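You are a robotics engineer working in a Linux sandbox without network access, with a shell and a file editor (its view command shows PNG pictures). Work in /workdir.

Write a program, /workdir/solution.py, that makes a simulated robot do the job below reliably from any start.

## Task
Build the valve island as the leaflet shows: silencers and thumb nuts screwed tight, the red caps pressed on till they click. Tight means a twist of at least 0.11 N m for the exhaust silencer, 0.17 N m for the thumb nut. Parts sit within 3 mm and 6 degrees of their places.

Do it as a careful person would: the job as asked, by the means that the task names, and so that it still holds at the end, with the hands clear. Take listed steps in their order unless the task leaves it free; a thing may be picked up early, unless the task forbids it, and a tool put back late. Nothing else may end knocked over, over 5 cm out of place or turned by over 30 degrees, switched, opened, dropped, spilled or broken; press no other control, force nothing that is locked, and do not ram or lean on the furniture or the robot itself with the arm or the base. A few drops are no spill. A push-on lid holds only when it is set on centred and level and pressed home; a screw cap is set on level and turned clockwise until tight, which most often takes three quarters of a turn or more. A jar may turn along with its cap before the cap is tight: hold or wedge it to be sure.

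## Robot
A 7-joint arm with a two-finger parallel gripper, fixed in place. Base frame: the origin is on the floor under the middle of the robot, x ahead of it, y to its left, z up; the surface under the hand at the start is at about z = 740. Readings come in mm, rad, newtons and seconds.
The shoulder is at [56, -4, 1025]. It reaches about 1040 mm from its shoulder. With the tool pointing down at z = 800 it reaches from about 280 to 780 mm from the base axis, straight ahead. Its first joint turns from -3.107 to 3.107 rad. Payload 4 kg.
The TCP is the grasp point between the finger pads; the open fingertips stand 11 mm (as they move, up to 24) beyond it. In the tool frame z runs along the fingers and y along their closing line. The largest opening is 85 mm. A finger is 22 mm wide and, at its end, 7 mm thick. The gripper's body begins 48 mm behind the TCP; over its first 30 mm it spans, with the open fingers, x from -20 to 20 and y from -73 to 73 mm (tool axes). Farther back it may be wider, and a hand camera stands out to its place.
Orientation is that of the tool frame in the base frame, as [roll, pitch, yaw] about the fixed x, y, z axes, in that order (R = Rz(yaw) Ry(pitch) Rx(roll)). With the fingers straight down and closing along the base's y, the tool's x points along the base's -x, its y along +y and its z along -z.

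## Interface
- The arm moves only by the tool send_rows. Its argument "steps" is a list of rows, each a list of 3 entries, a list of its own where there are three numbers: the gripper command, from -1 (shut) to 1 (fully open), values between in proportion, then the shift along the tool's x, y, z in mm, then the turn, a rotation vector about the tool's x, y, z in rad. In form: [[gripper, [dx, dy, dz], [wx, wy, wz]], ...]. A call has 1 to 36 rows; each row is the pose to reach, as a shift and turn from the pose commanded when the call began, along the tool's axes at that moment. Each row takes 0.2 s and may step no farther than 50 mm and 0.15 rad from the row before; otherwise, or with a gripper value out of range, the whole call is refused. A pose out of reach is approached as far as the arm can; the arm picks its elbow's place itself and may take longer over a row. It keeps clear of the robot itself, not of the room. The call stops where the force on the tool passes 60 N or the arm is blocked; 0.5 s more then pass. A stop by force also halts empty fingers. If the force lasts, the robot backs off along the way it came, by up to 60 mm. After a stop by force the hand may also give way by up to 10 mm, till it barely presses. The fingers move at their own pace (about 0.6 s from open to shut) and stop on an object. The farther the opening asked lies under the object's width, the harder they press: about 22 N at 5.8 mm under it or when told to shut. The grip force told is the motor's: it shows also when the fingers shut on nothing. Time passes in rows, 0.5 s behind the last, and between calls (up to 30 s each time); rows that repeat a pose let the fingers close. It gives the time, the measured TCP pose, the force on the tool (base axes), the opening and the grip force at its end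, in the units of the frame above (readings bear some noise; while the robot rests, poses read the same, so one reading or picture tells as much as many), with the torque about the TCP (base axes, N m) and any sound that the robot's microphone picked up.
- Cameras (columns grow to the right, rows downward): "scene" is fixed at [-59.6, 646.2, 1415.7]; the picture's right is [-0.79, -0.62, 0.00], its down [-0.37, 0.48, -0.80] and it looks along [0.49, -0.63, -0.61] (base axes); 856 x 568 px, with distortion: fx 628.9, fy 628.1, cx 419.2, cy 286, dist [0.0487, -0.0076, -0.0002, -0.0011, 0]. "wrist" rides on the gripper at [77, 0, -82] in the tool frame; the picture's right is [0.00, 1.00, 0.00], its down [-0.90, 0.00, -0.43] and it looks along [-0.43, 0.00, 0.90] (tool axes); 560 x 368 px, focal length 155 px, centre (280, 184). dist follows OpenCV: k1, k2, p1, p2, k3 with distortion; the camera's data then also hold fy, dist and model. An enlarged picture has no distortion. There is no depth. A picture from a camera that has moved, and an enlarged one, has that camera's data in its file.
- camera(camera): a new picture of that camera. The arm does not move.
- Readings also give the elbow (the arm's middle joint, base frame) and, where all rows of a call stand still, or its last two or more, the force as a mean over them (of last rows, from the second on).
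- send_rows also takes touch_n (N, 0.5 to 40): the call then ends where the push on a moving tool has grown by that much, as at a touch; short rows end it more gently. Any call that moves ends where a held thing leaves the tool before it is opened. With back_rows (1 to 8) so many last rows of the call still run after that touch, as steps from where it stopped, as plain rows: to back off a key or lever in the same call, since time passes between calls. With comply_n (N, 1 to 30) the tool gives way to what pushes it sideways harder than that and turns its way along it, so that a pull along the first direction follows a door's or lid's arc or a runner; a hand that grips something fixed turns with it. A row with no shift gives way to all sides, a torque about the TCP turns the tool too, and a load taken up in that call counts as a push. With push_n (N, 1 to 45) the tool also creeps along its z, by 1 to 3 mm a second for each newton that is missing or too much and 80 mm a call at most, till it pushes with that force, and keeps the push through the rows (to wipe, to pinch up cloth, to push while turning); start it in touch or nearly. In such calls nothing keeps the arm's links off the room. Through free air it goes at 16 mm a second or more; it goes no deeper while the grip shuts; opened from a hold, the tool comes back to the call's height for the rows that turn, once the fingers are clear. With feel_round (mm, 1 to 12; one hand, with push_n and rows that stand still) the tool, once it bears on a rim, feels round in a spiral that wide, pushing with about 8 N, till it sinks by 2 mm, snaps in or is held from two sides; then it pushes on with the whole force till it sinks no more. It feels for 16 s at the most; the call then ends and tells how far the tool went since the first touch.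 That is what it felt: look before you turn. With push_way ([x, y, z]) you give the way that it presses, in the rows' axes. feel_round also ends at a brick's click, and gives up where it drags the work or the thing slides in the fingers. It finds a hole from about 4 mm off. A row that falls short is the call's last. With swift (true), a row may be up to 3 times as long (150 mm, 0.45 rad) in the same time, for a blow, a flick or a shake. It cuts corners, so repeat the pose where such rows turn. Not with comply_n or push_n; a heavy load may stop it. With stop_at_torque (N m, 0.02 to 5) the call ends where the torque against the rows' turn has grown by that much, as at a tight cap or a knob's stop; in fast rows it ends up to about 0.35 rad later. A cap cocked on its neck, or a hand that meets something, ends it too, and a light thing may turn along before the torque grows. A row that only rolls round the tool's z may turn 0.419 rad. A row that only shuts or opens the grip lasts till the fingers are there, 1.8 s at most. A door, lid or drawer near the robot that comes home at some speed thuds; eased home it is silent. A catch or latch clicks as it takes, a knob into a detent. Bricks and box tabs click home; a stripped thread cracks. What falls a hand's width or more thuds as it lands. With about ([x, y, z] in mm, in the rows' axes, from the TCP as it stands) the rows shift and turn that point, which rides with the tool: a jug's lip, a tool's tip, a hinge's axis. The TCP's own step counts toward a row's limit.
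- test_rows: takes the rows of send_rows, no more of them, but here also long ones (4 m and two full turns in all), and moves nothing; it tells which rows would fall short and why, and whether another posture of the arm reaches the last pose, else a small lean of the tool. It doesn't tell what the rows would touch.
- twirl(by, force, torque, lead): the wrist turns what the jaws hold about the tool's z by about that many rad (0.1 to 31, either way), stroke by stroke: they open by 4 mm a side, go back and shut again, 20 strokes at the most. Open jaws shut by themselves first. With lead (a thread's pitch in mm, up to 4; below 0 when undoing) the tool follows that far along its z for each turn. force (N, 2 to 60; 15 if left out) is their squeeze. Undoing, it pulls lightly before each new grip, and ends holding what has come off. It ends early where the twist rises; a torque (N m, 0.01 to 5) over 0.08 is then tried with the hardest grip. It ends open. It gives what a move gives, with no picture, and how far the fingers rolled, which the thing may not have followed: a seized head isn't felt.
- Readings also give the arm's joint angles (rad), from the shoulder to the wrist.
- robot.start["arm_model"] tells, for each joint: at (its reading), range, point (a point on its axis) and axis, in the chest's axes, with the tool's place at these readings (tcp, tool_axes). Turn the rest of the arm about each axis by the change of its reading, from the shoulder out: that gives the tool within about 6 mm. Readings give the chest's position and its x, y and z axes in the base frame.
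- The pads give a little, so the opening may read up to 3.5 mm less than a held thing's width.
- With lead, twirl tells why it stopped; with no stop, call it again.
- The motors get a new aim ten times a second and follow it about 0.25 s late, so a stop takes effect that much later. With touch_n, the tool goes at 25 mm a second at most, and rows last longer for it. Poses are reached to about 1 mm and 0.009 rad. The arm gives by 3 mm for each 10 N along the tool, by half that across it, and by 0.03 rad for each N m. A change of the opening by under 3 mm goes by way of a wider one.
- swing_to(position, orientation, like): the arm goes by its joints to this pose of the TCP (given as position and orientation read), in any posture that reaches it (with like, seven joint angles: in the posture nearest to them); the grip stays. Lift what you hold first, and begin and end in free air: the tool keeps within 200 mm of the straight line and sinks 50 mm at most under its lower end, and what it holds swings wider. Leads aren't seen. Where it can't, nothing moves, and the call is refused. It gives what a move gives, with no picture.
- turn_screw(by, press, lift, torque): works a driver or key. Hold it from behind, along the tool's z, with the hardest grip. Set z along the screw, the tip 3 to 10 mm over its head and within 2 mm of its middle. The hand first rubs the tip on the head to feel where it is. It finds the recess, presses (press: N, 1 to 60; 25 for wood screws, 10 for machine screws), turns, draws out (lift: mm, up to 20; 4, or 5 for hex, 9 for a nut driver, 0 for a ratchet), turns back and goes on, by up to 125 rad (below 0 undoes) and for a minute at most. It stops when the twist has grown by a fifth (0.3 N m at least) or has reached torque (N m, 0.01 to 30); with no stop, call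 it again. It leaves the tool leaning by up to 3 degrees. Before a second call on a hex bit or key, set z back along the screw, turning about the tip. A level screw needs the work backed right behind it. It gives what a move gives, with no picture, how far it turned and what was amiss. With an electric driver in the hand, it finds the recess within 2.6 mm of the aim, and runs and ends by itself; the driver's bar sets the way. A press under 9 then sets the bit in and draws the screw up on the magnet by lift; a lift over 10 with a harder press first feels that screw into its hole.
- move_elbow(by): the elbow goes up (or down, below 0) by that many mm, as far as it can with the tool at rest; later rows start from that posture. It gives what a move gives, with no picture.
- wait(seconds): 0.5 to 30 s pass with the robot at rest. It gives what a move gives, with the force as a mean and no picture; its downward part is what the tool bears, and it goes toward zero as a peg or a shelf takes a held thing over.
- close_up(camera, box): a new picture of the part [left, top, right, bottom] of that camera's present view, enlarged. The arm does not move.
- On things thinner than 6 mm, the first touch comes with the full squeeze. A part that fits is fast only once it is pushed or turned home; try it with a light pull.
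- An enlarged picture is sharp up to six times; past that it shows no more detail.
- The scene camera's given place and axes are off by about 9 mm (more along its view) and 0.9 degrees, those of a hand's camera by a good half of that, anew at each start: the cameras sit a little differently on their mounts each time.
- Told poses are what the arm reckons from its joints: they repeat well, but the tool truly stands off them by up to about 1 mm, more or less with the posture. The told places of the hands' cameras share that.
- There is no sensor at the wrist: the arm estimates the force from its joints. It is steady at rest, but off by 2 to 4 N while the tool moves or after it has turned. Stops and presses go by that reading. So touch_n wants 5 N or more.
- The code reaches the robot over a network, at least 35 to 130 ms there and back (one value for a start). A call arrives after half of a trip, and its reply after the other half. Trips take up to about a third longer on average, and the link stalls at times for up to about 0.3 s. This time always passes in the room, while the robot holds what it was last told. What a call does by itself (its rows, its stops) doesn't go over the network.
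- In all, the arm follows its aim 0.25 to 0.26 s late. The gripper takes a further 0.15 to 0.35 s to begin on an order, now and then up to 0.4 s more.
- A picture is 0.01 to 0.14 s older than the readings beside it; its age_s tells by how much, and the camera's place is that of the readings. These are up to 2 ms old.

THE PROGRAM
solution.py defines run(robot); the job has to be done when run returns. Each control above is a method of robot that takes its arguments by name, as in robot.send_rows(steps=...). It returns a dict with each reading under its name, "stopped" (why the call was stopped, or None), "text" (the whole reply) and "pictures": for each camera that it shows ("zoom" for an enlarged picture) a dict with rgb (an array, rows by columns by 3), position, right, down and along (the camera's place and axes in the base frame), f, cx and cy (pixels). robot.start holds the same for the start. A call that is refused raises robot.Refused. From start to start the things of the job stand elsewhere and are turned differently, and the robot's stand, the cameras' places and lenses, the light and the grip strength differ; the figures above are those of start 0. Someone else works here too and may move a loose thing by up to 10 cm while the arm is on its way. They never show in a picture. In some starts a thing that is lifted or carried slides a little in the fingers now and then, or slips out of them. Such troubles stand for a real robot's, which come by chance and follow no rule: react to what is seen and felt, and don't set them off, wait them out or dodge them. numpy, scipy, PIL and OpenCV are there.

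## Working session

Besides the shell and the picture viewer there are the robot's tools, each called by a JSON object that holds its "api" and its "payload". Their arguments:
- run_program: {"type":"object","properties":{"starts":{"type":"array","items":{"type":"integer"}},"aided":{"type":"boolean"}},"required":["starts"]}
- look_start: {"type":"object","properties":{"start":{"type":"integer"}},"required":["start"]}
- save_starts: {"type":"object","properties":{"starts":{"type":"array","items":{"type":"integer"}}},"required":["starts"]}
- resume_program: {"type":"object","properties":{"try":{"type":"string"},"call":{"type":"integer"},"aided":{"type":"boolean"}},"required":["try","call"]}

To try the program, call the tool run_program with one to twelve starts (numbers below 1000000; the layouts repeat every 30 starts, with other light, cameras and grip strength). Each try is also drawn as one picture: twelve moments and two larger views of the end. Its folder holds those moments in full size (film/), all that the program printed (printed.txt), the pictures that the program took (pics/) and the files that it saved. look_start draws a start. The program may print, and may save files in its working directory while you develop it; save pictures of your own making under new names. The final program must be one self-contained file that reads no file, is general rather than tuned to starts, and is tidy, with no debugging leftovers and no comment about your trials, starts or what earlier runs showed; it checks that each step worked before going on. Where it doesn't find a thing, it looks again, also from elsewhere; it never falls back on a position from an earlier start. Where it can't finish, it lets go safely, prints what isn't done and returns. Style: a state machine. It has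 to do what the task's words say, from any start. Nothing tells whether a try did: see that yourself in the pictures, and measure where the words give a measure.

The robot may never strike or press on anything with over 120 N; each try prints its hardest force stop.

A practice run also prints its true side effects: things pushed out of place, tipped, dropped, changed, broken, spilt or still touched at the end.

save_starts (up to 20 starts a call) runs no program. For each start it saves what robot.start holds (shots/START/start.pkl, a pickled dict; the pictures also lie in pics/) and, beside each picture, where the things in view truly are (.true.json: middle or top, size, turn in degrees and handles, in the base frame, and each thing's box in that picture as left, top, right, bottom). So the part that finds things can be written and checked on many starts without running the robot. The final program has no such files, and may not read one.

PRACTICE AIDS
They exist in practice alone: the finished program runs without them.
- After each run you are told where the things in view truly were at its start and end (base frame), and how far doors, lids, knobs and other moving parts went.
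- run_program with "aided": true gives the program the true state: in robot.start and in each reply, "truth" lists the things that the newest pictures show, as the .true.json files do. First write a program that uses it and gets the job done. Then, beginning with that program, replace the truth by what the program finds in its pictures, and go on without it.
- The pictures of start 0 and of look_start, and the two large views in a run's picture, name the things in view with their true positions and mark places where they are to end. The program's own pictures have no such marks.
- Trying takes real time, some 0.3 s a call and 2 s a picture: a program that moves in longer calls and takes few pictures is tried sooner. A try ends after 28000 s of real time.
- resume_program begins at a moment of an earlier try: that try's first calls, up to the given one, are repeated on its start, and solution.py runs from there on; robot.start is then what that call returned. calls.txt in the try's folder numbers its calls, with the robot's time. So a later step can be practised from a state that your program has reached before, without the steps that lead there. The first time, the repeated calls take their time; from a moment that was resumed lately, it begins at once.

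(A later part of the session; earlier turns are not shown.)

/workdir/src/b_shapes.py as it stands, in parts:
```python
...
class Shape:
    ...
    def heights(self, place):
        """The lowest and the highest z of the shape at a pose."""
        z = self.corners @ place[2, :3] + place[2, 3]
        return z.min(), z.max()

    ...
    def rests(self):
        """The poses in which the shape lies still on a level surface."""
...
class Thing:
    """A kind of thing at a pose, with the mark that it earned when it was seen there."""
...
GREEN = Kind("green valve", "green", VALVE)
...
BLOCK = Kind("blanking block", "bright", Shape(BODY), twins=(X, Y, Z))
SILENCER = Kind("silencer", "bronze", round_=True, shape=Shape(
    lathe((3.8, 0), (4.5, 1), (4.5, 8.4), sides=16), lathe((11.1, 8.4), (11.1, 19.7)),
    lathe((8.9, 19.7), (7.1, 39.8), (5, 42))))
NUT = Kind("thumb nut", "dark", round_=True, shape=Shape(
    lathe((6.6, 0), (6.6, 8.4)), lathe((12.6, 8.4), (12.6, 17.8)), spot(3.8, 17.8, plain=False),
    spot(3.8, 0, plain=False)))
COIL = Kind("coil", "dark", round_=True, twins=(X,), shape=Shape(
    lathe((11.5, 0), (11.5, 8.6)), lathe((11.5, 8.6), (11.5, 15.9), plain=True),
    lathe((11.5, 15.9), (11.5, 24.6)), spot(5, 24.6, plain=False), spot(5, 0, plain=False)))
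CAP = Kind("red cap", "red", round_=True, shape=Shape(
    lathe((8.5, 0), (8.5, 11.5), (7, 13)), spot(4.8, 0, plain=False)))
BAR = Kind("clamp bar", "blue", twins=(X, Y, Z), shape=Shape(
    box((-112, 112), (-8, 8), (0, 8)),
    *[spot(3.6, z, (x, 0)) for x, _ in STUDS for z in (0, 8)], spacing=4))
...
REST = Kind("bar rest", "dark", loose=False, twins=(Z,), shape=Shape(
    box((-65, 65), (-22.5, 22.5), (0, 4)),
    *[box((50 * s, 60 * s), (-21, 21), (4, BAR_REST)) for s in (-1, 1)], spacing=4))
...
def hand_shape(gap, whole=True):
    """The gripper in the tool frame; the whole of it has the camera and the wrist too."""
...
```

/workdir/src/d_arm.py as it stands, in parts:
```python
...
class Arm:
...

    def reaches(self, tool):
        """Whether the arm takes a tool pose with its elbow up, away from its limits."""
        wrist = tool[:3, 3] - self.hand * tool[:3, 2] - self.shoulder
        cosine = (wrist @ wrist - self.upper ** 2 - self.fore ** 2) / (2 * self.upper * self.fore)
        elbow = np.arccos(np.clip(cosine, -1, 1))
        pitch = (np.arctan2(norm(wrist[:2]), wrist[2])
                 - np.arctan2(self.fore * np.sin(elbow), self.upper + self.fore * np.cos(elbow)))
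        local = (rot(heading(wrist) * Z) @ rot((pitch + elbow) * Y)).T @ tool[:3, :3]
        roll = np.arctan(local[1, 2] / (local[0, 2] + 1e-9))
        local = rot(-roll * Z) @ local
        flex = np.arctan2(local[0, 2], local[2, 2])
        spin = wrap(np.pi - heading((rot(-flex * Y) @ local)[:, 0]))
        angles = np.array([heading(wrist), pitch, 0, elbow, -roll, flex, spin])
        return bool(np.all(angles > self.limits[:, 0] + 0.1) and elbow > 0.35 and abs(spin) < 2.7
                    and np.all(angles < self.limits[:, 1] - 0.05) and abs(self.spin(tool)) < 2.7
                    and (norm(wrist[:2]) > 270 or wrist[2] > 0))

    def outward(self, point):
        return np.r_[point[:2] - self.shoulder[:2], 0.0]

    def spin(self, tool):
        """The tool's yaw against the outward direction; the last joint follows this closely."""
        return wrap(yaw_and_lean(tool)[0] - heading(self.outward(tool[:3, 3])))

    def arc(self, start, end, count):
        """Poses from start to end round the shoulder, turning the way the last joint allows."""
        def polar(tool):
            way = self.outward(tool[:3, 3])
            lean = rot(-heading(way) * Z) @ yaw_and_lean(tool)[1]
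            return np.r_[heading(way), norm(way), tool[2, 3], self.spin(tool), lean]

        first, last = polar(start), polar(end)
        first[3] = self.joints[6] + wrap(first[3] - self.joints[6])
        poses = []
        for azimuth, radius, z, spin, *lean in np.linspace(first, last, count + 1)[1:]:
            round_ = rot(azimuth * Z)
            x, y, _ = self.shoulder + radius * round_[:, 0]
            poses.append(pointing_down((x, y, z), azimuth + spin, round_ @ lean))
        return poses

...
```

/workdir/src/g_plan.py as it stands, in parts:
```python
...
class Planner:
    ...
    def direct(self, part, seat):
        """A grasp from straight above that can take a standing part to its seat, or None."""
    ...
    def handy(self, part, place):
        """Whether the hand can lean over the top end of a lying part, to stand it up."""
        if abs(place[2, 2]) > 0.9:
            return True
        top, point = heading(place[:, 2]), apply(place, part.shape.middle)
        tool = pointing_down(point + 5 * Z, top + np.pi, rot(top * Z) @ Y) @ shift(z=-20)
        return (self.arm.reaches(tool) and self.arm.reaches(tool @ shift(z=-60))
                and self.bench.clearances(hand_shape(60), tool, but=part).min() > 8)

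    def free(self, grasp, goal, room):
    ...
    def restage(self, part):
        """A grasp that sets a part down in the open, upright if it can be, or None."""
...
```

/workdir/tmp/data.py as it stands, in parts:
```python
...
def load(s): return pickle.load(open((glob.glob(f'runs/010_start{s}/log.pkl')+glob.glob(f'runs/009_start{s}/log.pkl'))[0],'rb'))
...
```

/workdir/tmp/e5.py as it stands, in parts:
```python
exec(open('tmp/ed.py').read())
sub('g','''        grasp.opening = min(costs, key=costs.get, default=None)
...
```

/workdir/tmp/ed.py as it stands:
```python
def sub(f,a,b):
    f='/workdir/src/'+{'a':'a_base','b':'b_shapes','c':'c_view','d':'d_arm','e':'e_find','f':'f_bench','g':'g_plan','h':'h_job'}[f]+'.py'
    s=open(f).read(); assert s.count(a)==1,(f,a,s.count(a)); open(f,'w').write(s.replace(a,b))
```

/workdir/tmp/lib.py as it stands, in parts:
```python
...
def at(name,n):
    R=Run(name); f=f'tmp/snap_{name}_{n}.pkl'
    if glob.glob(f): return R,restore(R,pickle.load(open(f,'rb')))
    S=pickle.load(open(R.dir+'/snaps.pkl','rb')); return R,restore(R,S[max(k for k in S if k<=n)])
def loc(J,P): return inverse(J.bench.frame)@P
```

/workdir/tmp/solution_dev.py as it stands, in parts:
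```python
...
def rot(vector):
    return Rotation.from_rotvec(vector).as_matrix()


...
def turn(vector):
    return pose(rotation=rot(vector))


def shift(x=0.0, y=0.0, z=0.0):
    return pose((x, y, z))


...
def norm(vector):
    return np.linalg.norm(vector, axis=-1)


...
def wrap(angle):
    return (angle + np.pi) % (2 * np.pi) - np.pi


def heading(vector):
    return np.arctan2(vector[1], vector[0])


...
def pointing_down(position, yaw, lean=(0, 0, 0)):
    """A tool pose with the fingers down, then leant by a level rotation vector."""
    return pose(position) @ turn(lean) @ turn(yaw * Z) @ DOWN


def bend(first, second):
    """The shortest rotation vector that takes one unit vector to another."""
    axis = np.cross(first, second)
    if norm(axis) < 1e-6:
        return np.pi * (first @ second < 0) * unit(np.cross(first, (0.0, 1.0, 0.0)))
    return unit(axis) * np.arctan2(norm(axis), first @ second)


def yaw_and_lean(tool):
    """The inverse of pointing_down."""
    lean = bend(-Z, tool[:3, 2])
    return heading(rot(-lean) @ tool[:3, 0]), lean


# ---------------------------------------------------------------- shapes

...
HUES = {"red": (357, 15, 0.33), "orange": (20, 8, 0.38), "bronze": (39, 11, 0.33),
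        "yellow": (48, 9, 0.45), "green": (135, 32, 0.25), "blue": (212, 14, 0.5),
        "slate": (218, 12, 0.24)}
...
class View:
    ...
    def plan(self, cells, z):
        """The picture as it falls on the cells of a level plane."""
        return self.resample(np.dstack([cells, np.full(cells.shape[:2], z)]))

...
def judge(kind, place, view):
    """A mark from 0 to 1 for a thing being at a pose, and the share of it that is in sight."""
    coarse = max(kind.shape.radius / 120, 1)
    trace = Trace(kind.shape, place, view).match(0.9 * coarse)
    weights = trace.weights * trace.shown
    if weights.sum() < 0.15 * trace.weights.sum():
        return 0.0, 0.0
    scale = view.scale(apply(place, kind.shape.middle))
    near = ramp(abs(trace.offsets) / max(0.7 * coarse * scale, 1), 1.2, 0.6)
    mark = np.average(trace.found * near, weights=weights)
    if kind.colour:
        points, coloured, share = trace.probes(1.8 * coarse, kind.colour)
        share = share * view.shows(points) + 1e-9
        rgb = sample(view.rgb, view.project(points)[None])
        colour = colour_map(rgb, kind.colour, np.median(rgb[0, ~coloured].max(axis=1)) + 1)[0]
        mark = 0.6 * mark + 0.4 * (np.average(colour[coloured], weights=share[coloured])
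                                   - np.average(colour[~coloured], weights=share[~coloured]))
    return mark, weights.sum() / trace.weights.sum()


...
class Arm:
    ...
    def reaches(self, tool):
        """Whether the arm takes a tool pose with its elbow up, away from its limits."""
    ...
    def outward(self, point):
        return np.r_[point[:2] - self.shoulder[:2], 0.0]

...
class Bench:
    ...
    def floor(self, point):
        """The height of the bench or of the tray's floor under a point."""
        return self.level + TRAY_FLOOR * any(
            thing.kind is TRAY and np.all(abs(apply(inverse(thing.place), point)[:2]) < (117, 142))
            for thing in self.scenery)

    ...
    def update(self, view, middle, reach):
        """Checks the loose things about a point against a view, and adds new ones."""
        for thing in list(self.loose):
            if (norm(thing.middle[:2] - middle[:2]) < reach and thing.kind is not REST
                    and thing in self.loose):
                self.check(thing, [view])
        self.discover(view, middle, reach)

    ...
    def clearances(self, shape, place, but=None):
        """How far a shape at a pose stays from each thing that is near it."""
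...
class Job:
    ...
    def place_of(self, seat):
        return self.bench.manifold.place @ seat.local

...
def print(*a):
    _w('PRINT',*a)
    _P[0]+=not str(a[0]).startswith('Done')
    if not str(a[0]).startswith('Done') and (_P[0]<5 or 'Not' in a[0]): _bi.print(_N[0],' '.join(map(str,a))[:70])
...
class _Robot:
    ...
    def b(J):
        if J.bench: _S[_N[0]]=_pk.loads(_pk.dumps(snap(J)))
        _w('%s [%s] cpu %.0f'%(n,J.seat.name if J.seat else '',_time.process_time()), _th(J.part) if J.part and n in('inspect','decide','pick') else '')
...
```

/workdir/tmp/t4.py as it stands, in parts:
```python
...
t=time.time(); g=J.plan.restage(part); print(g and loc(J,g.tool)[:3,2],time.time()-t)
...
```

View /workdir/runs/014_start9/film.png

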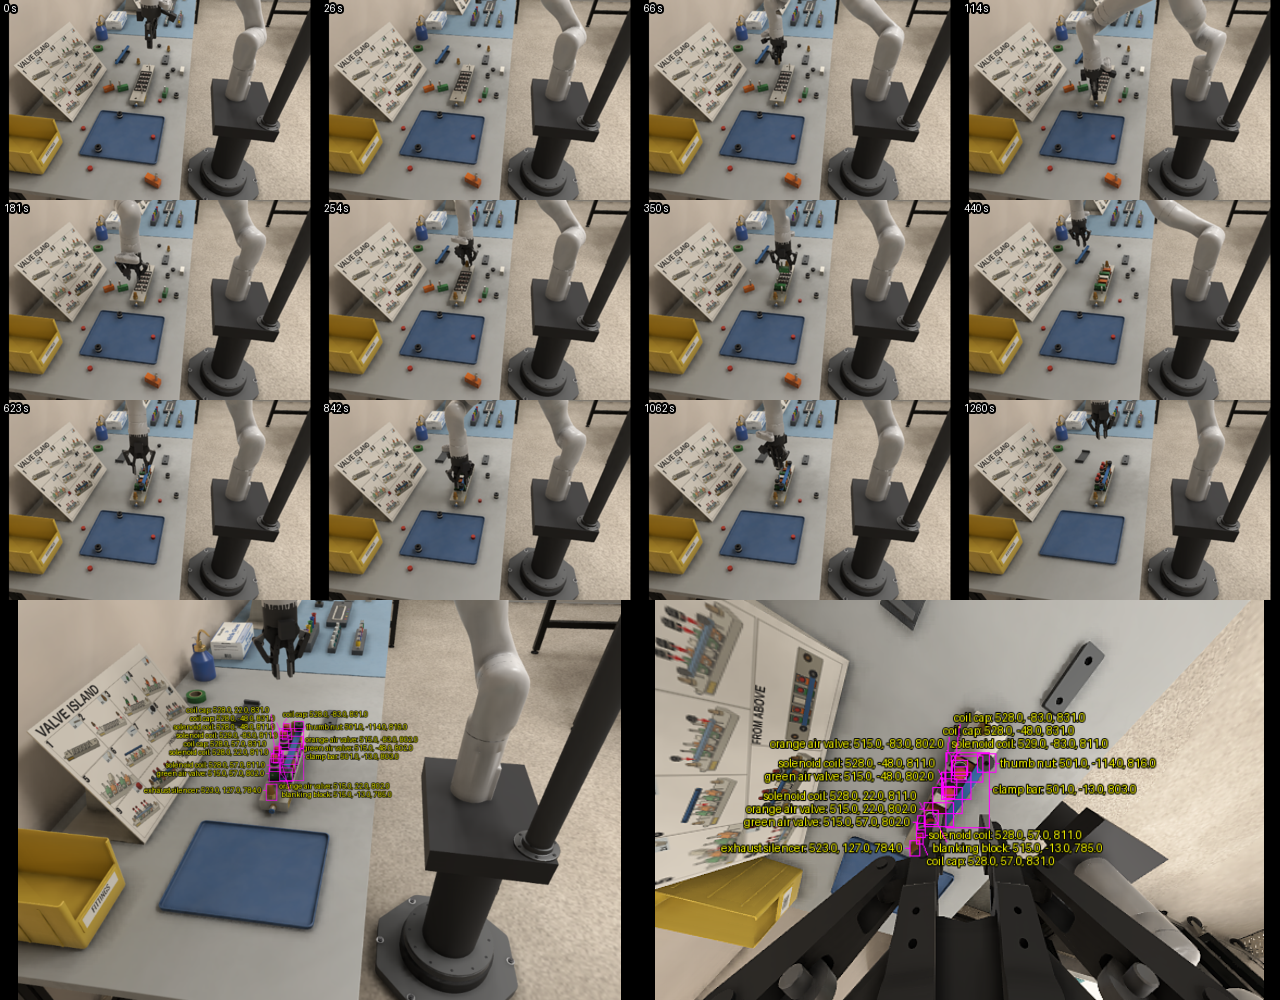

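```bash
cd /workdir && grep -n -B3 -A14 "0.15 N m" runs/014_start9/trace.txt | cut -c1-220; grep -E "twirl" runs/014_start9/trace.txt | cut -c1-260; python3 - <<'E'
import pickle
L=pickle.load(open('runs/014_start9/log.pkl','rb'))
for c in L:
    if c[0]=='twirl' and c[2].get('stopped'): print(c[2]['text'][:900]); print('--'); break
E
```

```text
511-   #300 t853 send_ 5  [100.2, -14.0, 124.3] gap 36.3 F [1.1, -0.1, 1.5] j3 -0.23 j7 1.45
512-   #301 t854 send_ 2  [100.7, -13.8, 94.7] gap 36.3 F [2.2, -0.6, -0.9] j3 -0.22 j7 1.44
513-   #302 t856 send_ 5 {'touch_n': 7} [100.9, -13.2, 69.7] gap 36.1 F [-2.6, -1.9, -0.7] j3 -0.21 j7 1.42
514:   #303 t903 twirl 0 {'by': 15.0, 'lead': 1.0, 'torque': 0.23} [100.6, -14.0, 67.8] gap 37.5 F [-1.1, -0.7, -0.5] j3 0.40 j7 -0.67 stopped: it turns too hard, or the strokes slip, at about 0.15 N m fingers rolled: 8.
515-   #304 t904 send_ 4  [101.2, -13.4, 123.5] gap 37.5 F [0.4, 0.1, -0.8] j3 0.44 j7 -0.72
516-   #305 t906 send_ 5  [83.7, -9.3, 147.0] gap 37.5 F [-0.4, 1.5, -0.2] j3 0.49 j7 -1.06
517-   #306 t907 move_ 0 {'by': 200} [83.8, -9.3, 145.9] gap 37.5 F [-1.7, 0.1, -1.0] j3 0.24 j7 -1.17
518-   #307 close_up [188, 79, 375, 202]
519-   #308 t912 send_ 21  [115.2, -17.2, 146.2] gap 37.5 F [0.1, -0.5, 0.9] j3 -0.25 j7 0.94
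520-   #309 t913 send_ 2  [117.5, -18.6, 146.2] gap 37.5 F [-1.8, -1.5, 1.5] j3 -0.29 j7 1.15
521-   #310 close_up [189, 79, 376, 202]
522-  SEATED thumb nut 2 0.92 [-0.48, 0.14, -0.26] tilt 3.0
523-tighten [thumb nut on stud 2] cpu 38 
524-   #311 t915 send_ 2  [100.5, -13.4, 123.3] gap 36.3 F [0.3, 0.1, -1.7] j3 -0.40 j7 1.35
525-   #312 t916 move_ 0 {'by': 200} [100.5, -13.4, 123.3] gap 36.3 F [-0.1, 0.5, 0.3] j3 -0.27 j7 1.42
526-   #313 t917 send_ 2  [101.2, -13.7, 93.3] gap 36.3 F [-1.9, 0.0, -0.1] j3 -0.26 j7 1.41
527-   #314 t918 send_ 5 {'touch_n': 7} [100.5, -13.5, 68.8] gap 36.3 F [-1.1, 0.4, 2.4] j3 -0.22 j7 1.41
528-   #315 t941 twirl 0 {'by': 15.0, 'lead': 1.0, 'torque': 0.23} [100.7, -14.4, 68.1] gap 37.5 F [1.2, -1.9, -1.5] j3 0.32 j7 -0.24 stopped: the twist at the wrist rose to the torque asked for fingers rolled: 2.845
   #49 t114 twirl 0 {'by': 9.42, 'lead': 1.34, 'torque': 0.17} [-140.1, 7.8, 30.6] gap 32.9 F [-2.7, 0.7, 0.5] j3 0.80 j7 -2.51 fingers rolled: 9.425
   #58 t172 twirl 0 {'by': 15.0, 'lead': 1.34, 'torque': 0.17} [-140.0, 8.4, 29.4] gap 32.9 F [-0.7, -1.8, -0.5] j3 0.20 j7 -0.35 stopped: the twist at the wrist rose to the torque asked for fingers rolled: 9.076
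   #82 t240 twirl 0 {'by': 9.42, 'lead': 1.34, 'torque': 0.17} [139.9, 8.1, 30.5] gap 32.9 F [-2.0, 2.6, -0.8] j3 0.85 j7 -2.42 fingers rolled: 9.425
   #90 t296 twirl 0 {'by': 15.0, 'lead': 1.34, 'torque': 0.17} [139.0, 7.5, 27.6] gap 33.6 F [-0.7, 2.2, -0.6] j3 0.22 j7 -0.28 stopped: the twist at the wrist rose to the torque asked for fingers rolled: 9.058
   #219 t514 twirl 0 {'by': 9.42, 'lead': 1.0, 'torque': 0.23} [-101.2, -13.7, 72.9] gap 37.5 F [-1.6, 2.1, 0.6] j3 0.81 j7 -2.50 fingers rolled: 9.425
   #232 t592 twirl 0 {'by': 15.0, 'lead': 1.0, 'torque': 0.23} [-101.5, -13.4, 70.7] gap 37.5 F [-1.7, -0.5, -1.2] j3 0.27 j7 -0.68 fingers rolled: 14.992
   #243 t617 twirl 0 {'by': 4.75, 'lead': 1.0, 'torque': 0.23} [-101.2, -13.8, 69.5] gap 38.0 F [-0.6, 1.2, -1.2] j3 0.87 j7 -2.56 fingers rolled: 4.747
   #267 t688 twirl 0 {'by': 9.42, 'lead': 1.0, 'torque': 0.23} [101.1, -13.6, 73.4] gap 38.0 F [1.6, 2.4, -0.2] j3 0.93 j7 -2.50 fingers rolled: 9.425
   #281 t769 twirl 0 {'by': 15.0, 'lead': 1.0, 'torque': 0.23} [100.5, -13.9, 70.2] gap 37.5 F [1.3, -0.7, -2.6] j3 0.36 j7 -0.62 fingers rolled: 14.992
   #293 t842 twirl 0 {'by': 15.0, 'lead': 1.0, 'torque': 0.23} [-101.4, -14.1, 68.2] gap 37.5 F [0.5, 0.9, 0.8] j3 0.25 j7 -0.82 stopped: the twist at the wrist rose to the torque asked for fingers rolled: 10.769
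   #303 t903 twirl 0 {'by': 15.0, 'lead': 1.0, 'torque': 0.23} [100.6, -14.0, 67.8] gap 37.5 F [-1.1, -0.7, -0.5] j3 0.40 j7 -0.67 stopped: it turns too hard, or the strokes slip, at about 0.15 N m fingers rolled: 8.5
   #315 t941 twirl 0 {'by': 15.0, 'lead': 1.0, 'torque': 0.23} [100.7, -14.4, 68.1] gap 37.5 F [1.2, -1.9, -1.5] j3 0.32 j7 -0.24 stopped: the twist at the wrist rose to the torque asked for fingers rolled: 2.845
   #327 t1008 twirl 0 {'by': 15.0, 'lead': 1.0, 'torque': 0.23} [-100.6, -13.9, 68.1] gap 37.5 F [-1.7, -2.0, -1.0] j3 0.38 j7 -0.77 stopped: the twist at the wrist rose to the torque asked for fingers rolled: 5.48
clock: 171.8
position: [523.5, 127.2, 799.9]
orientation: [-3.14, 0.001, -0.253]
contact_force: [-0.4, -2.3, -0.2]
mean force: [-0.68, -1.79, -0.47]
moment: [0.28, 0.02, -0.06]
finger_gap: 32.9
finger_force: 0.0
joint angles: [0.393, 0.707, 0.199, 1.721, -0.197, 0.733, -0.346]
elbow: [316.0, 100.1, 1343.9]
chest position: [-0.2, -0.1, 1024.7]
chest axes: [[1.0, 0.0, 0.0], [0.0, 1.0, 0.0], [0.0, 0.0, 1.0]]
fingers rolled: 9.076
strokes: 5
stopped: the twist at the wrist rose to the torque asked for
--
```

```bash
cd /workdir && (time python3 tmp/t2.py before 5 6 7 8 9 10 11 12 13 14 15) 2>&1 | tail -22; cat tmp/data.py | head -40
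```

```text
5 solenoid coil ref 0.70 thumb nut 0.72 True 3.8
10 solenoid coil ref 0.69 thumb nut 0.71 True 3.6
10 solenoid coil ref 0.71 thumb nut 0.80 True 3.6
12 solenoid coil ref 0.78 thumb nut 0.79 True 3.6
15 solenoid coil ref 0.76 thumb nut 0.78 True 3.4
170 5 {'green valve': [0.69, 0.79, 0.81], 'orange valve': [0.7, 0.81, 0.87], 'silencer': [0.69, 0.8, 0.83], 'coil': [0.68, 0.72, 0.82], 'red cap': [0.78, 0.89, 0.93], 'thumb nut': [0.74, 0.85, 0.88], 'clamp bar': [0.8, 0.84, 0.89], 'blanking block': [0.8, 0.85, 0.88]}
Traceback (most recent call last):
  File "/workdir/tmp/t2.py", line 24, in <module>
    if ims: save(ims[:32],sys.argv[1],cols=8)
            ~~~~^^^^^^^^^^^^^^^^^^^^^^^^^^^^^
  File "<string>", line 10, in save
cv2.error: OpenCV(4.12.0) /io/opencv/modules/imgcodecs/src/loadsave.cpp:1051: error: (-2:Unspecified error) could not find a writer for the specified extension in function 'imwrite_'


real	0m43.558s
user	1m10.428s
sys	0m0.263s
import pickle,glob,json,numpy as np,cv2
np.set_printoptions(precision=2,suppress=True,linewidth=200)
def load(s): return pickle.load(open((glob.glob(f'runs/010_start{s}/log.pkl')+glob.glob(f'runs/009_start{s}/log.pkl'))[0],'rb'))
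def truth(s): return json.load(open(glob.glob(f'shots/{s}/pics/*wrist*.true.json')[0]))['things']
def save(ims,f='tmp/a.png',cols=3):
    h=max(i.shape[0] for i in ims);w=max(i.shape[1] for i in ims); M=np.zeros((h*((len(ims)+cols-1)//cols),w*cols,3),np.uint8)
    for k,i in enumerate(ims):
        if i.ndim==2: i=np.dstack([i]*3)
        M[k//cols*h:k//cols*h+i.shape[0],k%cols*w:k%cols*w+i.shape[1]]=np.clip(i,0,255)
    cv2.imwrite(f,M[...,::-1])
```

```bash
cd /workdir && grep -n "PRINT\|^search\|^inspect" runs/014_start8/trace.txt | tail -42 | cut -c1-120 | head -30; echo; grep -n "PRINT\|^search\|^inspect" runs/014_start11/trace.txt | grep -v "^.*search" | tail -22 | cut -c1-120
```

```text
538:search [thumb nut on stud 2] cpu 47 
543:inspect [thumb nut on stud 2] cpu 49 thumb nut 0.86 [-19.0, 79.0, -31.0]
551:search [thumb nut on stud 2] cpu 50 
555:inspect [thumb nut on stud 2] cpu 51 thumb nut 0.90 [-20.0, 79.0, -31.0]
563:search [thumb nut on stud 2] cpu 53 
567:inspect [thumb nut on stud 2] cpu 55 thumb nut 0.91 [-20.0, 78.0, -31.0]
575:search [thumb nut on stud 2] cpu 56 
579:inspect [thumb nut on stud 2] cpu 58 thumb nut 0.88 [-19.0, 79.0, -31.0]
587:search [thumb nut on stud 2] cpu 59 
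591:search [thumb nut on stud 2] cpu 60 
595:inspect [thumb nut on stud 2] cpu 61 thumb nut 0.72 [-20.0, 77.0, -31.0]
603:search [thumb nut on stud 2] cpu 63 
608:inspect [thumb nut on stud 2] cpu 64 thumb nut 0.92 [-20.0, 79.0, -31.0]
616:search [thumb nut on stud 2] cpu 65 
620:search [thumb nut on stud 2] cpu 66 
624:search [thumb nut on stud 2] cpu 67 
628:search [thumb nut on stud 2] cpu 68 
632:search [thumb nut on stud 2] cpu 69 
637:search [thumb nut on stud 2] cpu 70 
643:search [thumb nut on stud 2] cpu 72 
648:search [thumb nut on stud 2] cpu 72 
652:search [thumb nut on stud 2] cpu 73 
656:search [thumb nut on stud 2] cpu 74 
661:search [thumb nut on stud 2] cpu 75 
667:search [thumb nut on stud 2] cpu 76 
673:search [thumb nut on stud 2] cpu 79 
677:search [thumb nut on stud 2] cpu 79 
681:inspect [thumb nut on stud 2] cpu 80 thumb nut 0.90 [-20.0, 79.0, -31.0]
689:search [thumb nut on stud 2] cpu 82 
693:inspect [thumb nut on stud 2] cpu 83 thumb nut 0.87 [-19.0, 78.0, -31.0]

679:inspect [coil on valve 1] cpu 51 coil 0.94 [-126.0, 124.0, -31.0]
713:PRINT Done: check the coil on valve 1
714:inspect [coil on valve 2] cpu 52 coil 0.85 [-318.0, -124.0, -27.0]
717:inspect [coil on valve 2] cpu 53 coil 0.96 [-355.0, -78.0, -27.0]
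720:inspect [coil on valve 2] cpu 54 coil 0.72 [-318.0, -124.0, -27.0]
723:inspect [coil on valve 2] cpu 55 coil 0.95 [-355.0, -78.0, -27.0]
726:inspect [coil on valve 2] cpu 56 coil 0.71 [-318.0, -124.0, -27.0]
729:inspect [coil on valve 2] cpu 57 coil 0.94 [-355.0, -78.0, -27.0]
763:PRINT Done: check the coil on valve 2
764:inspect [coil on valve 4] cpu 59 coil 0.70 [-318.0, -124.0, -27.0]
767:inspect [coil on valve 4] cpu 60 coil 0.81 [-324.0, 194.0, -31.0]
801:PRINT Done: check the coil on valve 4
806:inspect [coil on valve 5] cpu 62 coil 0.65 [-318.0, -124.0, -27.0]
818:inspect [coil on valve 5] cpu 64 coil 0.68 [-317.0, -124.0, -27.0]
826:inspect [coil on valve 5] cpu 66 coil 0.76 [-318.0, -124.0, -27.0]
908:inspect [coil on valve 5] cpu 88 coil 0.67 [-318.0, -124.0, -27.0]
920:inspect [coil on valve 5] cpu 91 coil 0.76 [-318.0, -124.0, -27.0]
927:inspect [coil on valve 5] cpu 92 coil 0.71 [-318.0, -124.0, -27.0]
935:inspect [coil on valve 5] cpu 94 coil 0.84 [-317.0, -124.0, -27.0]
942:inspect [coil on valve 5] cpu 96 coil 0.74 [-318.0, -124.0, -27.0]
1010:inspect [coil on valve 5] cpu 112 coil 0.64 [-318.0, -124.0, -27.0]
1016:PRINT Not done: coil on valve 5, red cap on valve 1, red cap on valve 2, red cap on valve 4, red cap on valve 5
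```

```bash
cd /workdir && cat > tmp/e1.py <<'E'
exec(open('tmp/ed.py').read())
sub('c','''        mark = 0.6 * mark + 0.4 * (np.average(colour[coloured], weights=share[coloured])
                                   - np.average(colour[~coloured], weights=share[~coloured]))
''','''        match = (np.average(colour[coloured], weights=share[coloured])
                 - np.average(colour[~coloured], weights=share[~coloured]))
        if kind.colour not in HUES:
            match = max(match, 0.5 * mark)  # glare can make a top look like the bench
        mark = 0.6 * mark + 0.4 * match
''')
E
python3 tmp/e1.py; (python3 tmp/t2.py tmp/a.png 5 6 7 8 9 10 11 12 13 14 15) 2>&1 | tail -12; cat tmp/t_surv.py
```

```text
5 solenoid coil ref 0.70 thumb nut 0.72 True 3.8
10 solenoid coil ref 0.77 thumb nut 0.80 True 3.6
12 solenoid coil ref 0.78 thumb nut 0.79 True 3.6
15 solenoid coil ref 0.76 thumb nut 0.78 True 3.4
170 4 {'green valve': [0.69, 0.79, 0.81], 'orange valve': [0.7, 0.81, 0.87], 'silencer': [0.69, 0.8, 0.83], 'coil': [0.7, 0.77, 0.82], 'red cap': [0.78, 0.89, 0.93], 'thumb nut': [0.74, 0.85, 0.88], 'clamp bar': [0.8, 0.84, 0.89], 'blanking block': [0.8, 0.85, 0.88]}
exec(open('tmp/lib.py').read())
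import sys
cal=pickle.load(open('tmp/cal.pkl','rb')); ims=[]
NM={'green valve':'green air valve','orange valve':'orange air valve','silencer':'exhaust silencer','coil':'solenoid coil','red cap':'coil cap'}
for s in map(int,sys.argv[1:]):
    C,M,tint=cal[s]; L=load(s); TR=truth(s); t0=time.time()
    B=Bench(M); W=[View(p,C,tint,g) for t,p,g in L if t=='wide']
    B.find_scenery(W); t1=time.time()
    print('start',s,[(t.kind.name,round(float(t.mark),2),(inverse(M)@t.place)[:2,3].round(0).tolist(),round(np.degrees(heading((inverse(M)@t.place)[:,0])))) for t in B.scenery],'%.1fs'%(t1-t0))
    V=[View(p,C,tint,g) for t,p,g in L if t=='tile']
    for v in V: B.discover(v,v.on_level(v.eye+v.rays(np.array([280.,184])),B.level),380)
    o=[]; need={SILENCER:2,GREEN:2,ORANGE:2,BLOCK:1,BAR:1,NUT:2,COIL:4,CAP:4,HOLDER:1,REST:1}
    for r in sorted(B.loose,key=lambda t:t.kind.name):
        if r.upright and r.mark>.72 and len(B.parts(r.kind))==need.get(r.kind): continue
        d=[(norm(r.middle[:2]-t['centre'][:2]),t) for t in TR if t['name']==NM.get(r.kind.name,r.kind.name)]
        e,t=min(d,key=lambda a:a[0]) if d else (99,None)
        o.append('%s %.2f%s%s'%(r.kind.name[:5],r.mark,'' if r.upright else 'L','' if e<6 else '?%s'%apply(inverse(M),r.middle)[:2].round(0).tolist()))
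    print('  ',', '.join(o),'MISSING',[k.name for k in need if len(B.parts(k))<need[k]],'%.1fs'%(time.time()-t1))
    ims+=[draw(v,[(t.shape,t.place) for t in B.things()]) for v in W]
    pickle.dump([(t.kind.name,t.kind.colour,t.place,t.mark) for t in B.scenery+B.loose],open(f'tmp/bench{s}.pkl','wb'))
save(ims[:12])
```

```bash
cd /workdir && cat tmp/t4.py; for s in 0 2 3 6 7 8 9 10 11 12; do grep -m1 BENCH runs/014_start$s/trace.txt | grep -o "[a-z ]*(L) [0-9.]* \[[^]]*\]" | tr '\n' ';'; echo; done; python3 - <<'E'
import json,glob
for s in range(20):
    T=json.load(open(glob.glob(f'/workdir/shots/{s}/pics/*scene*.true.json')[0]))['things']
    T2=json.load(open(glob.glob(f'/workdir/shots/{s}/pics/*wrist*.true.json')[0]))['things']
    d={(t['name'],tuple(t['centre'])):t for t in T+T2}
    print(s,[(t['name'][:12],t['tilt'],[round(x) for x in t['centre'][:2]]) for t in d.values() if t.get('tilt')])
E
```

```text
exec(open('tmp/lib.py').read())
R,J=at('012_start6',390); b=J.bench
P=[n for n in R.pics() if R.calls[n][0]=='camera'][1:7]; b.scenery=[]; b.find_scenery([R.view(n) for n in P])
part=J.part; out=[]
for a,tilt in product(np.radians(np.arange(0,360,5)),np.radians(np.arange(-64,65,4))):
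    axis=rot(a*Z)@X
    g=Grasp(part,axis,rot(tilt*axis)@-Z,BITES[COIL][0])
    if J.arm.reaches(g.tool):
        out.append((b.clearances(hand_shape(30),g.tool,but=part).min(),np.degrees(tilt),np.degrees(heading(loc(J,g.tool)[:,0])),*loc(J,g.tool)[:3,2],J.arm.reaches(g.tool@shift(z=-60))))
out.sort(key=lambda o:-o[0])
print(np.array(out[:10]))
t=time.time(); g=J.plan.restage(part); print(g and loc(J,g.tool)[:3,2],time.time()-t)
for nm,n in(('012_start0',98),('012_start3',48)):
    R,J=at(nm,n)
    for k in range(2):
        t=time.time(); g=J.plan.restage(J.part); print(nm,g and (loc(J,g.tool)[:3,2],loc(J,g.goal)[:3,2:].T,loc(J,g.goal@g.hold)[:3,2],g.opening,g.hold[:3,1]),time.time()-t)
        J.part.place=g.goal

 orange valve(L) 0.87 [-481.0, -100.0, -21.0]; thumb nut(L) 0.66 [252.0, 11.0, -18.0];
 silencer(L) 0.80 [111.0, -71.0, -16.0];
 green valve(L) 0.89 [-475.0, 6.0, -21.0];
 orange valve(L) 0.95 [-139.0, -155.0, 7.0]; thumb nut(L) 0.67 [314.0, 73.0, -18.0]; thumb nut(L) 0.63 [339.0, 78.0, -18.0]; thumb nut(L) 0.66 [285.0, 66.0, -18.0];
 red cap(L) 0.77 [-337.0, -117.0, -19.0]; thumb nut(L) 0.62 [293.0, 100.0, -18.0];
 thumb nut(L) 0.76 [211.0, -230.0, -18.0];



0 []
1 []
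2 [('orange air v', 90, [-30, 604])]
3 []
4 []
5 []
6 [('green air va', 90, [118, 592])]
7 []
8 []
9 []
10 []
11 []
12 []
13 []
14 []
15 []
16 []
17 []
18 []
19 []
```

```bash
cd /workdir && cat > tmp/t5.py <<'E'
exec(open('tmp/lib.py').read())
import sys,collections
seed=int(sys.argv[1]); N=int(sys.argv[2]); rng=np.random.default_rng(seed); res=collections.Counter()
names=[f'014_start{s}' for s in (0,2,3,6,7,8,9,10,11,12)]
KK=[GREEN,GREEN,GREEN,SILENCER,NUT,COIL,CAP,BLOCK,BAR]
if len(sys.argv)>3: KK=[globals()[k] for k in sys.argv[3].split(',')]
for it in range(N):
    nm=names[rng.integers(10)]; R,J=at(nm,32); b=J.bench; kind=KK[rng.integers(len(KK))]
    b.loose=[t for t in b.loose if t.mark>.7 or t.kind is REST]
    rest=kind.rests[rng.integers(len(kind.rests))]
    for _ in range(999):
        p=b.at(rng.uniform(-520,330),rng.uniform(-165,230)); 
        P=shift(p[0],p[1],b.floor(p))@turn(rng.uniform(0,6.3)*Z)@rest
        if b.clearances(kind.shape,shift(z=1)@P).min()>(0.5 if b.floor(p)>b.level else 12) and 250<norm(p[:2])<790 and b.clearances(kind.shape,shift(z=9)@P).min()>8: break
    part=Thing(kind,P); b.loose.append(part); seat=next(s for s in J.seats if s.kind is kind); log=[]; t0=time.time(); ok=False
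    for step in range(5):
        log.append('%s up%.1f top%.0f r%.0f'%(loc(J,part.place)[:2,3].round(0),part.place[2,2],np.degrees(wrap(heading(part.place[:,2])-heading(J.arm.outward(part.middle)))),norm(J.arm.outward(part.middle))))
        if J.plan.direct(part,J.place_of(seat)): ok=True; break
        g=J.plan.restage(part)
        if not g: break
        log[-1]+=' t%.0f/%.0f'%(np.degrees(np.arccos(min(1,-g.tool[2,2]))),np.degrees(np.arccos(min(1,-(g.goal@g.hold)[2,2]))))
        fall=kind.shape.heights(g.goal)[0]-b.level; b.loose.remove(part); part=Thing(kind,shift(z=-fall)@g.goal); b.loose.append(part)
    res[kind.name,step if ok else 'FAIL']+=1
    if not ok or step>2 or time.time()-t0>8: print(it,nm,kind.name,'OK' if ok else 'FAIL','%.1fs'%(time.time()-t0),' | '.join(log),flush=True)
print(sorted(res.items(),key=str))
E
cat > tmp/e1.py <<'E'
exec(open('tmp/ed.py').read())
sub('g','''        tool = pointing_down(point + 5 * Z, top + np.pi, rot(top * Z) @ Y) @ shift(z=-20)
        return (self.arm.reaches(tool) and self.arm.reaches(tool @ shift(z=-60))
                and self.bench.clearances(hand_shape(60), tool, but=part).min() > 8)
''','''        for yaw, lean in [(np.pi, 1.0)] + [(0.0, 0.75)] * (not part.kind.round):
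            tool = pointing_down(point + 5 * Z, top + yaw, lean * rot(top * Z) @ Y) @ shift(z=-20)
            if (self.arm.reaches(tool) and self.arm.reaches(tool @ shift(z=-60))
                    and self.bench.clearances(hand_shape(60), tool, but=part).min() > 8):
                return True
        return False
''')
E
python3 tmp/e1.py; export OMP_NUM_THREADS=1 OPENBLAS_NUM_THREADS=1; (timeout 560 python3 tmp/t5.py 1 70 > tmp/o1.txt 2>&1 &  timeout 560 python3 tmp/t5.py 2 70 > tmp/o2.txt 2>&1; wait); cat tmp/o1.txt tmp/o2.txt | cut -c1-230
```

```text
0 014_start7 thumb nut FAIL 26.1s [-160.  162.] up-1.0 top-175 r690 t0/0 | [-140.   90.] up-1.0 top-151 r616 t0/0 | [-140.   90.] up-1.0 top-129 r616 t0/0 | [-140.   90.] up-1.0 top-106 r616 t0/0 | [-140.   90.] up-1.0 top-84 r616
6 014_start12 clamp bar FAIL 1.1s [27. 61.] up0.0 top-168 r646 t0/0 | [  36. -158.] up0.0 top-92 r442 t0/0 | [  36. -158.] up0.0 top-92 r442 t0/0 | [  36. -158.] up0.0 top-92 r442 t0/0 | [  36. -158.] up0.0 top-92 r442 t0/0
14 014_start6 clamp bar FAIL 0.6s [-297. -161.] up0.0 top-60 r361 t0/0 | [-204. -126.] up0.0 top-89 r357 t0/0 | [-174. -126.] up0.0 top-84 r352 t0/0 | [-138. -128.] up0.0 top34 r349 t0/0 | [-138. -128.] up0.0 top34 r349 t0/0
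31 014_start10 clamp bar FAIL 0.6s [-380.  163.] up0.0 top112 r754 t7/7 | [-168.  128.] up0.0 top127 r629 t0/0 | [-138.  128.] up0.0 top129 r621 t0/0 | [-138.  128.] up0.0 top129 r621 t0/0 | [-138.  128.] up0.0 top129 r621 t0/0
35 014_start11 clamp bar FAIL 0.5s [  51. -137.] up0.0 top-134 r273 t0/0 | [ 127. -123.] up0.0 top-98 r315 t0/0 | [ 127. -123.] up0.0 top-98 r315 t0/0 | [ 127. -123.] up0.0 top-98 r315 t0/0 | [ 127. -123.] up0.0 top-98 r315 t0/0
36 014_start11 clamp bar FAIL 1.2s [164.  70.] up0.0 top8 r511 t0/0 | [128. -87.] up0.0 top-123 r346 t0/0 | [ 127. -123.] up0.0 top-98 r315 t0/0 | [ 127. -123.] up0.0 top-98 r315 t0/0 | [ 127. -123.] up0.0 top-98 r315 t0/0
37 014_start11 clamp bar FAIL 25.1s [-481. -122.] up0.0 top38 r549 t0/0 | [ 127. -123.] up0.0 top-101 r315 t0/0 | [ 127. -123.] up0.0 top-101 r315 t0/0 | [ 127. -123.] up0.0 top-101 r315 t0/0 | [ 127. -123.] up0.0 top-101 r315 t0/
[(('blanking block', 0), 2), (('blanking block', 1), 6), (('clamp bar', 'FAIL'), 6), (('clamp bar', 0), 3), (('clamp bar', 1), 2), (('coil', 1), 7), (('green valve', 0), 2), (('green valve', 1), 17), (('green valve', 2), 7), (('re
23 014_start2 clamp bar FAIL 0.4s [-499.  -34.] up0.0 top98 r649 t0/0 | [-197. -123.] up0.0 top96 r392 t0/0 | [-167. -123.] up0.0 top100 r379 t0/0 | [-137. -123.] up0.0 top105 r368 t0/0 | [-137. -123.] up0.0 top105 r368 t0/0
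49 014_start10 green valve FAIL 1.6s [  35. -162.] up0.0 top-15 r340 t0/0 | [  70. -134.] up0.0 top74 r347 t0/0 | [  70. -134.] up0.0 top74 r347 t0/0 | [  70. -134.] up0.0 top74 r347 t0/0 | [  70. -134.] up0.0 top74 r347 t0/0
64 014_start11 red cap FAIL 44.5s [135. 176.] up-1.0 top-86 r600 t0/0 | [100. 125.] up-1.0 top-66 r542 t0/0 | [100. 125.] up-1.0 top-21 r542 t0/0 | [100. 125.] up-1.0 top24 r542 t0/0 | [100. 125.] up-1.0 top69 r542 t0/0
[(('blanking block', 0), 3), (('blanking block', 1), 6), (('clamp bar', 'FAIL'), 1), (('clamp bar', 0), 1), (('coil', 0), 8), (('coil', 1), 8), (('green valve', 'FAIL'), 1), (('green valve', 0), 2), (('green valve', 1), 10), (('gr
```

```bash
cd /workdir && cp -r src tmp/src_014 && cat > tmp/e1.py <<'E'
exec(open('tmp/ed.py').read())
import re
s=open('src/d_arm.py').read()
a=s.index('    def reaches(self, tool):'); b=s.index('    def arc(self')
s=s[:a]+'''    def reaches(self, tool):
        """Whether the arm takes a tool pose, or each of many, with its elbow up and to spare."""
        x, y, z = (tool[..., :3, 3] - self.hand * tool[..., :3, 2] - self.shoulder).T
        azimuth, radius = np.arctan2(y, x), np.hypot(x, y)
        elbow = np.arccos(np.clip((radius ** 2 + z ** 2 - self.upper ** 2 - self.fore ** 2)
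                                  / (2 * self.upper * self.fore), -1, 1))
        pitch = (np.arctan2(radius, z)
                 - np.arctan2(self.fore * np.sin(elbow), self.upper + self.fore * np.cos(elbow)))
        forearm = Rotation.from_euler("ZY", np.stack([azimuth, pitch + elbow], axis=-1))
        ahead, aside, along = np.moveaxis(forearm.inv().as_matrix() @ tool[..., :3, :3], -2, 0)
        roll = np.arctan(aside.T[2] / (ahead.T[2] + 1e-9))
        flex = np.arctan2(ahead.T[2] * np.cos(roll) + aside.T[2] * np.sin(roll), along.T[2])
        spin = wrap(np.pi - np.arctan2(*(aside.T * np.cos(roll) - ahead.T * np.sin(roll))[:2]))
        angles = np.stack([azimuth, pitch, 0 * roll, elbow, -roll, flex, spin], axis=-1)
        inside = (angles > self.limits[:, 0] + 0.1) & (angles < self.limits[:, 1] - 0.05)
        return (inside.all(axis=-1) & (elbow > 0.35) & ((radius > 270) | (z > 0))
                & (abs(spin) < 2.7) & (abs(self.spin(tool)) < 2.7))

    def enters(self, tool):
        """Whether the arm reaches a pose and the way in to it."""
        return self.reaches(tool) & self.reaches(tool @ shift(z=-70))

    def outward(self, point):
        return (point - self.shoulder) * (1, 1, 0)

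    def spin(self, tool):
        """The tool's yaw against the outward direction; the last joint follows this closely."""
        yaw = np.arctan2(tool[..., 1, 0] + tool[..., 0, 1], tool[..., 0, 0] - tool[..., 1, 1])
        return wrap(yaw - heading(self.outward(tool[..., :3, 3]).T))

'''+s[b:]
open('src/d_arm.py','w').write(s)
sub('d','''lean = rot(-heading(way) * Z) @ yaw_and_lean(tool)[1]''','''lean = rot(-heading(way) * Z) @ bend(-Z, tool[:3, 2])''')
sub('a','''

def yaw_and_lean(tool):
    """The inverse of pointing_down."""
    lean = bend(-Z, tool[:3, 2])
    return heading(rot(-lean) @ tool[:3, 0]), lean
''','')
E
python3 tmp/e1.py; grep -n yaw_and_lean src/*; cat > tmp/t.py <<'E'
exec(open('tmp/lib.py').read())
R,J=at('014_start2',40)
G={}; exec(''.join(open(f).read() for f in sorted(glob.glob('tmp/src_014/[a-z]_*.py'))),G)
old=G['Arm'].__new__(G['Arm']); vars(old).update(vars(J.arm))
rng=np.random.default_rng(0); T=np.array([pointing_down((rng.uniform(-200,800),rng.uniform(-700,700),rng.uniform(740,1100)),rng.uniform(0,7),(*rng.normal(0,.5,2),0)) for _ in range(3000)])
t=time.time(); a=np.array([old.reaches(x) for x in T]); t1=time.time(); b=J.arm.reaches(T); t2=time.time(); c=np.array([J.arm.reaches(x) for x in T]); t3=time.time()
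print(a.mean(),(a!=b).sum(),(b!=c).sum(),t1-t,t2-t1,t3-t2,abs(wrap(np.array([old.spin(x) for x in T])-J.arm.spin(T))).max(),J.arm.limits,J.arm.hand)
E
python3 tmp/t.py
```

```text
0.5176666666666667 0 0 0.3595583438873291 0.003935337066650391 0.2771472930908203 8.881784197001252e-16 [[-3.05  3.05]
 [-2.2   2.2 ]
 [-3.05  3.05]
 [ 0.03  2.53]
 [-3.05  3.05]
 [-2.04  2.04]
 [-3.05  3.05]] 309.50001615508853
```

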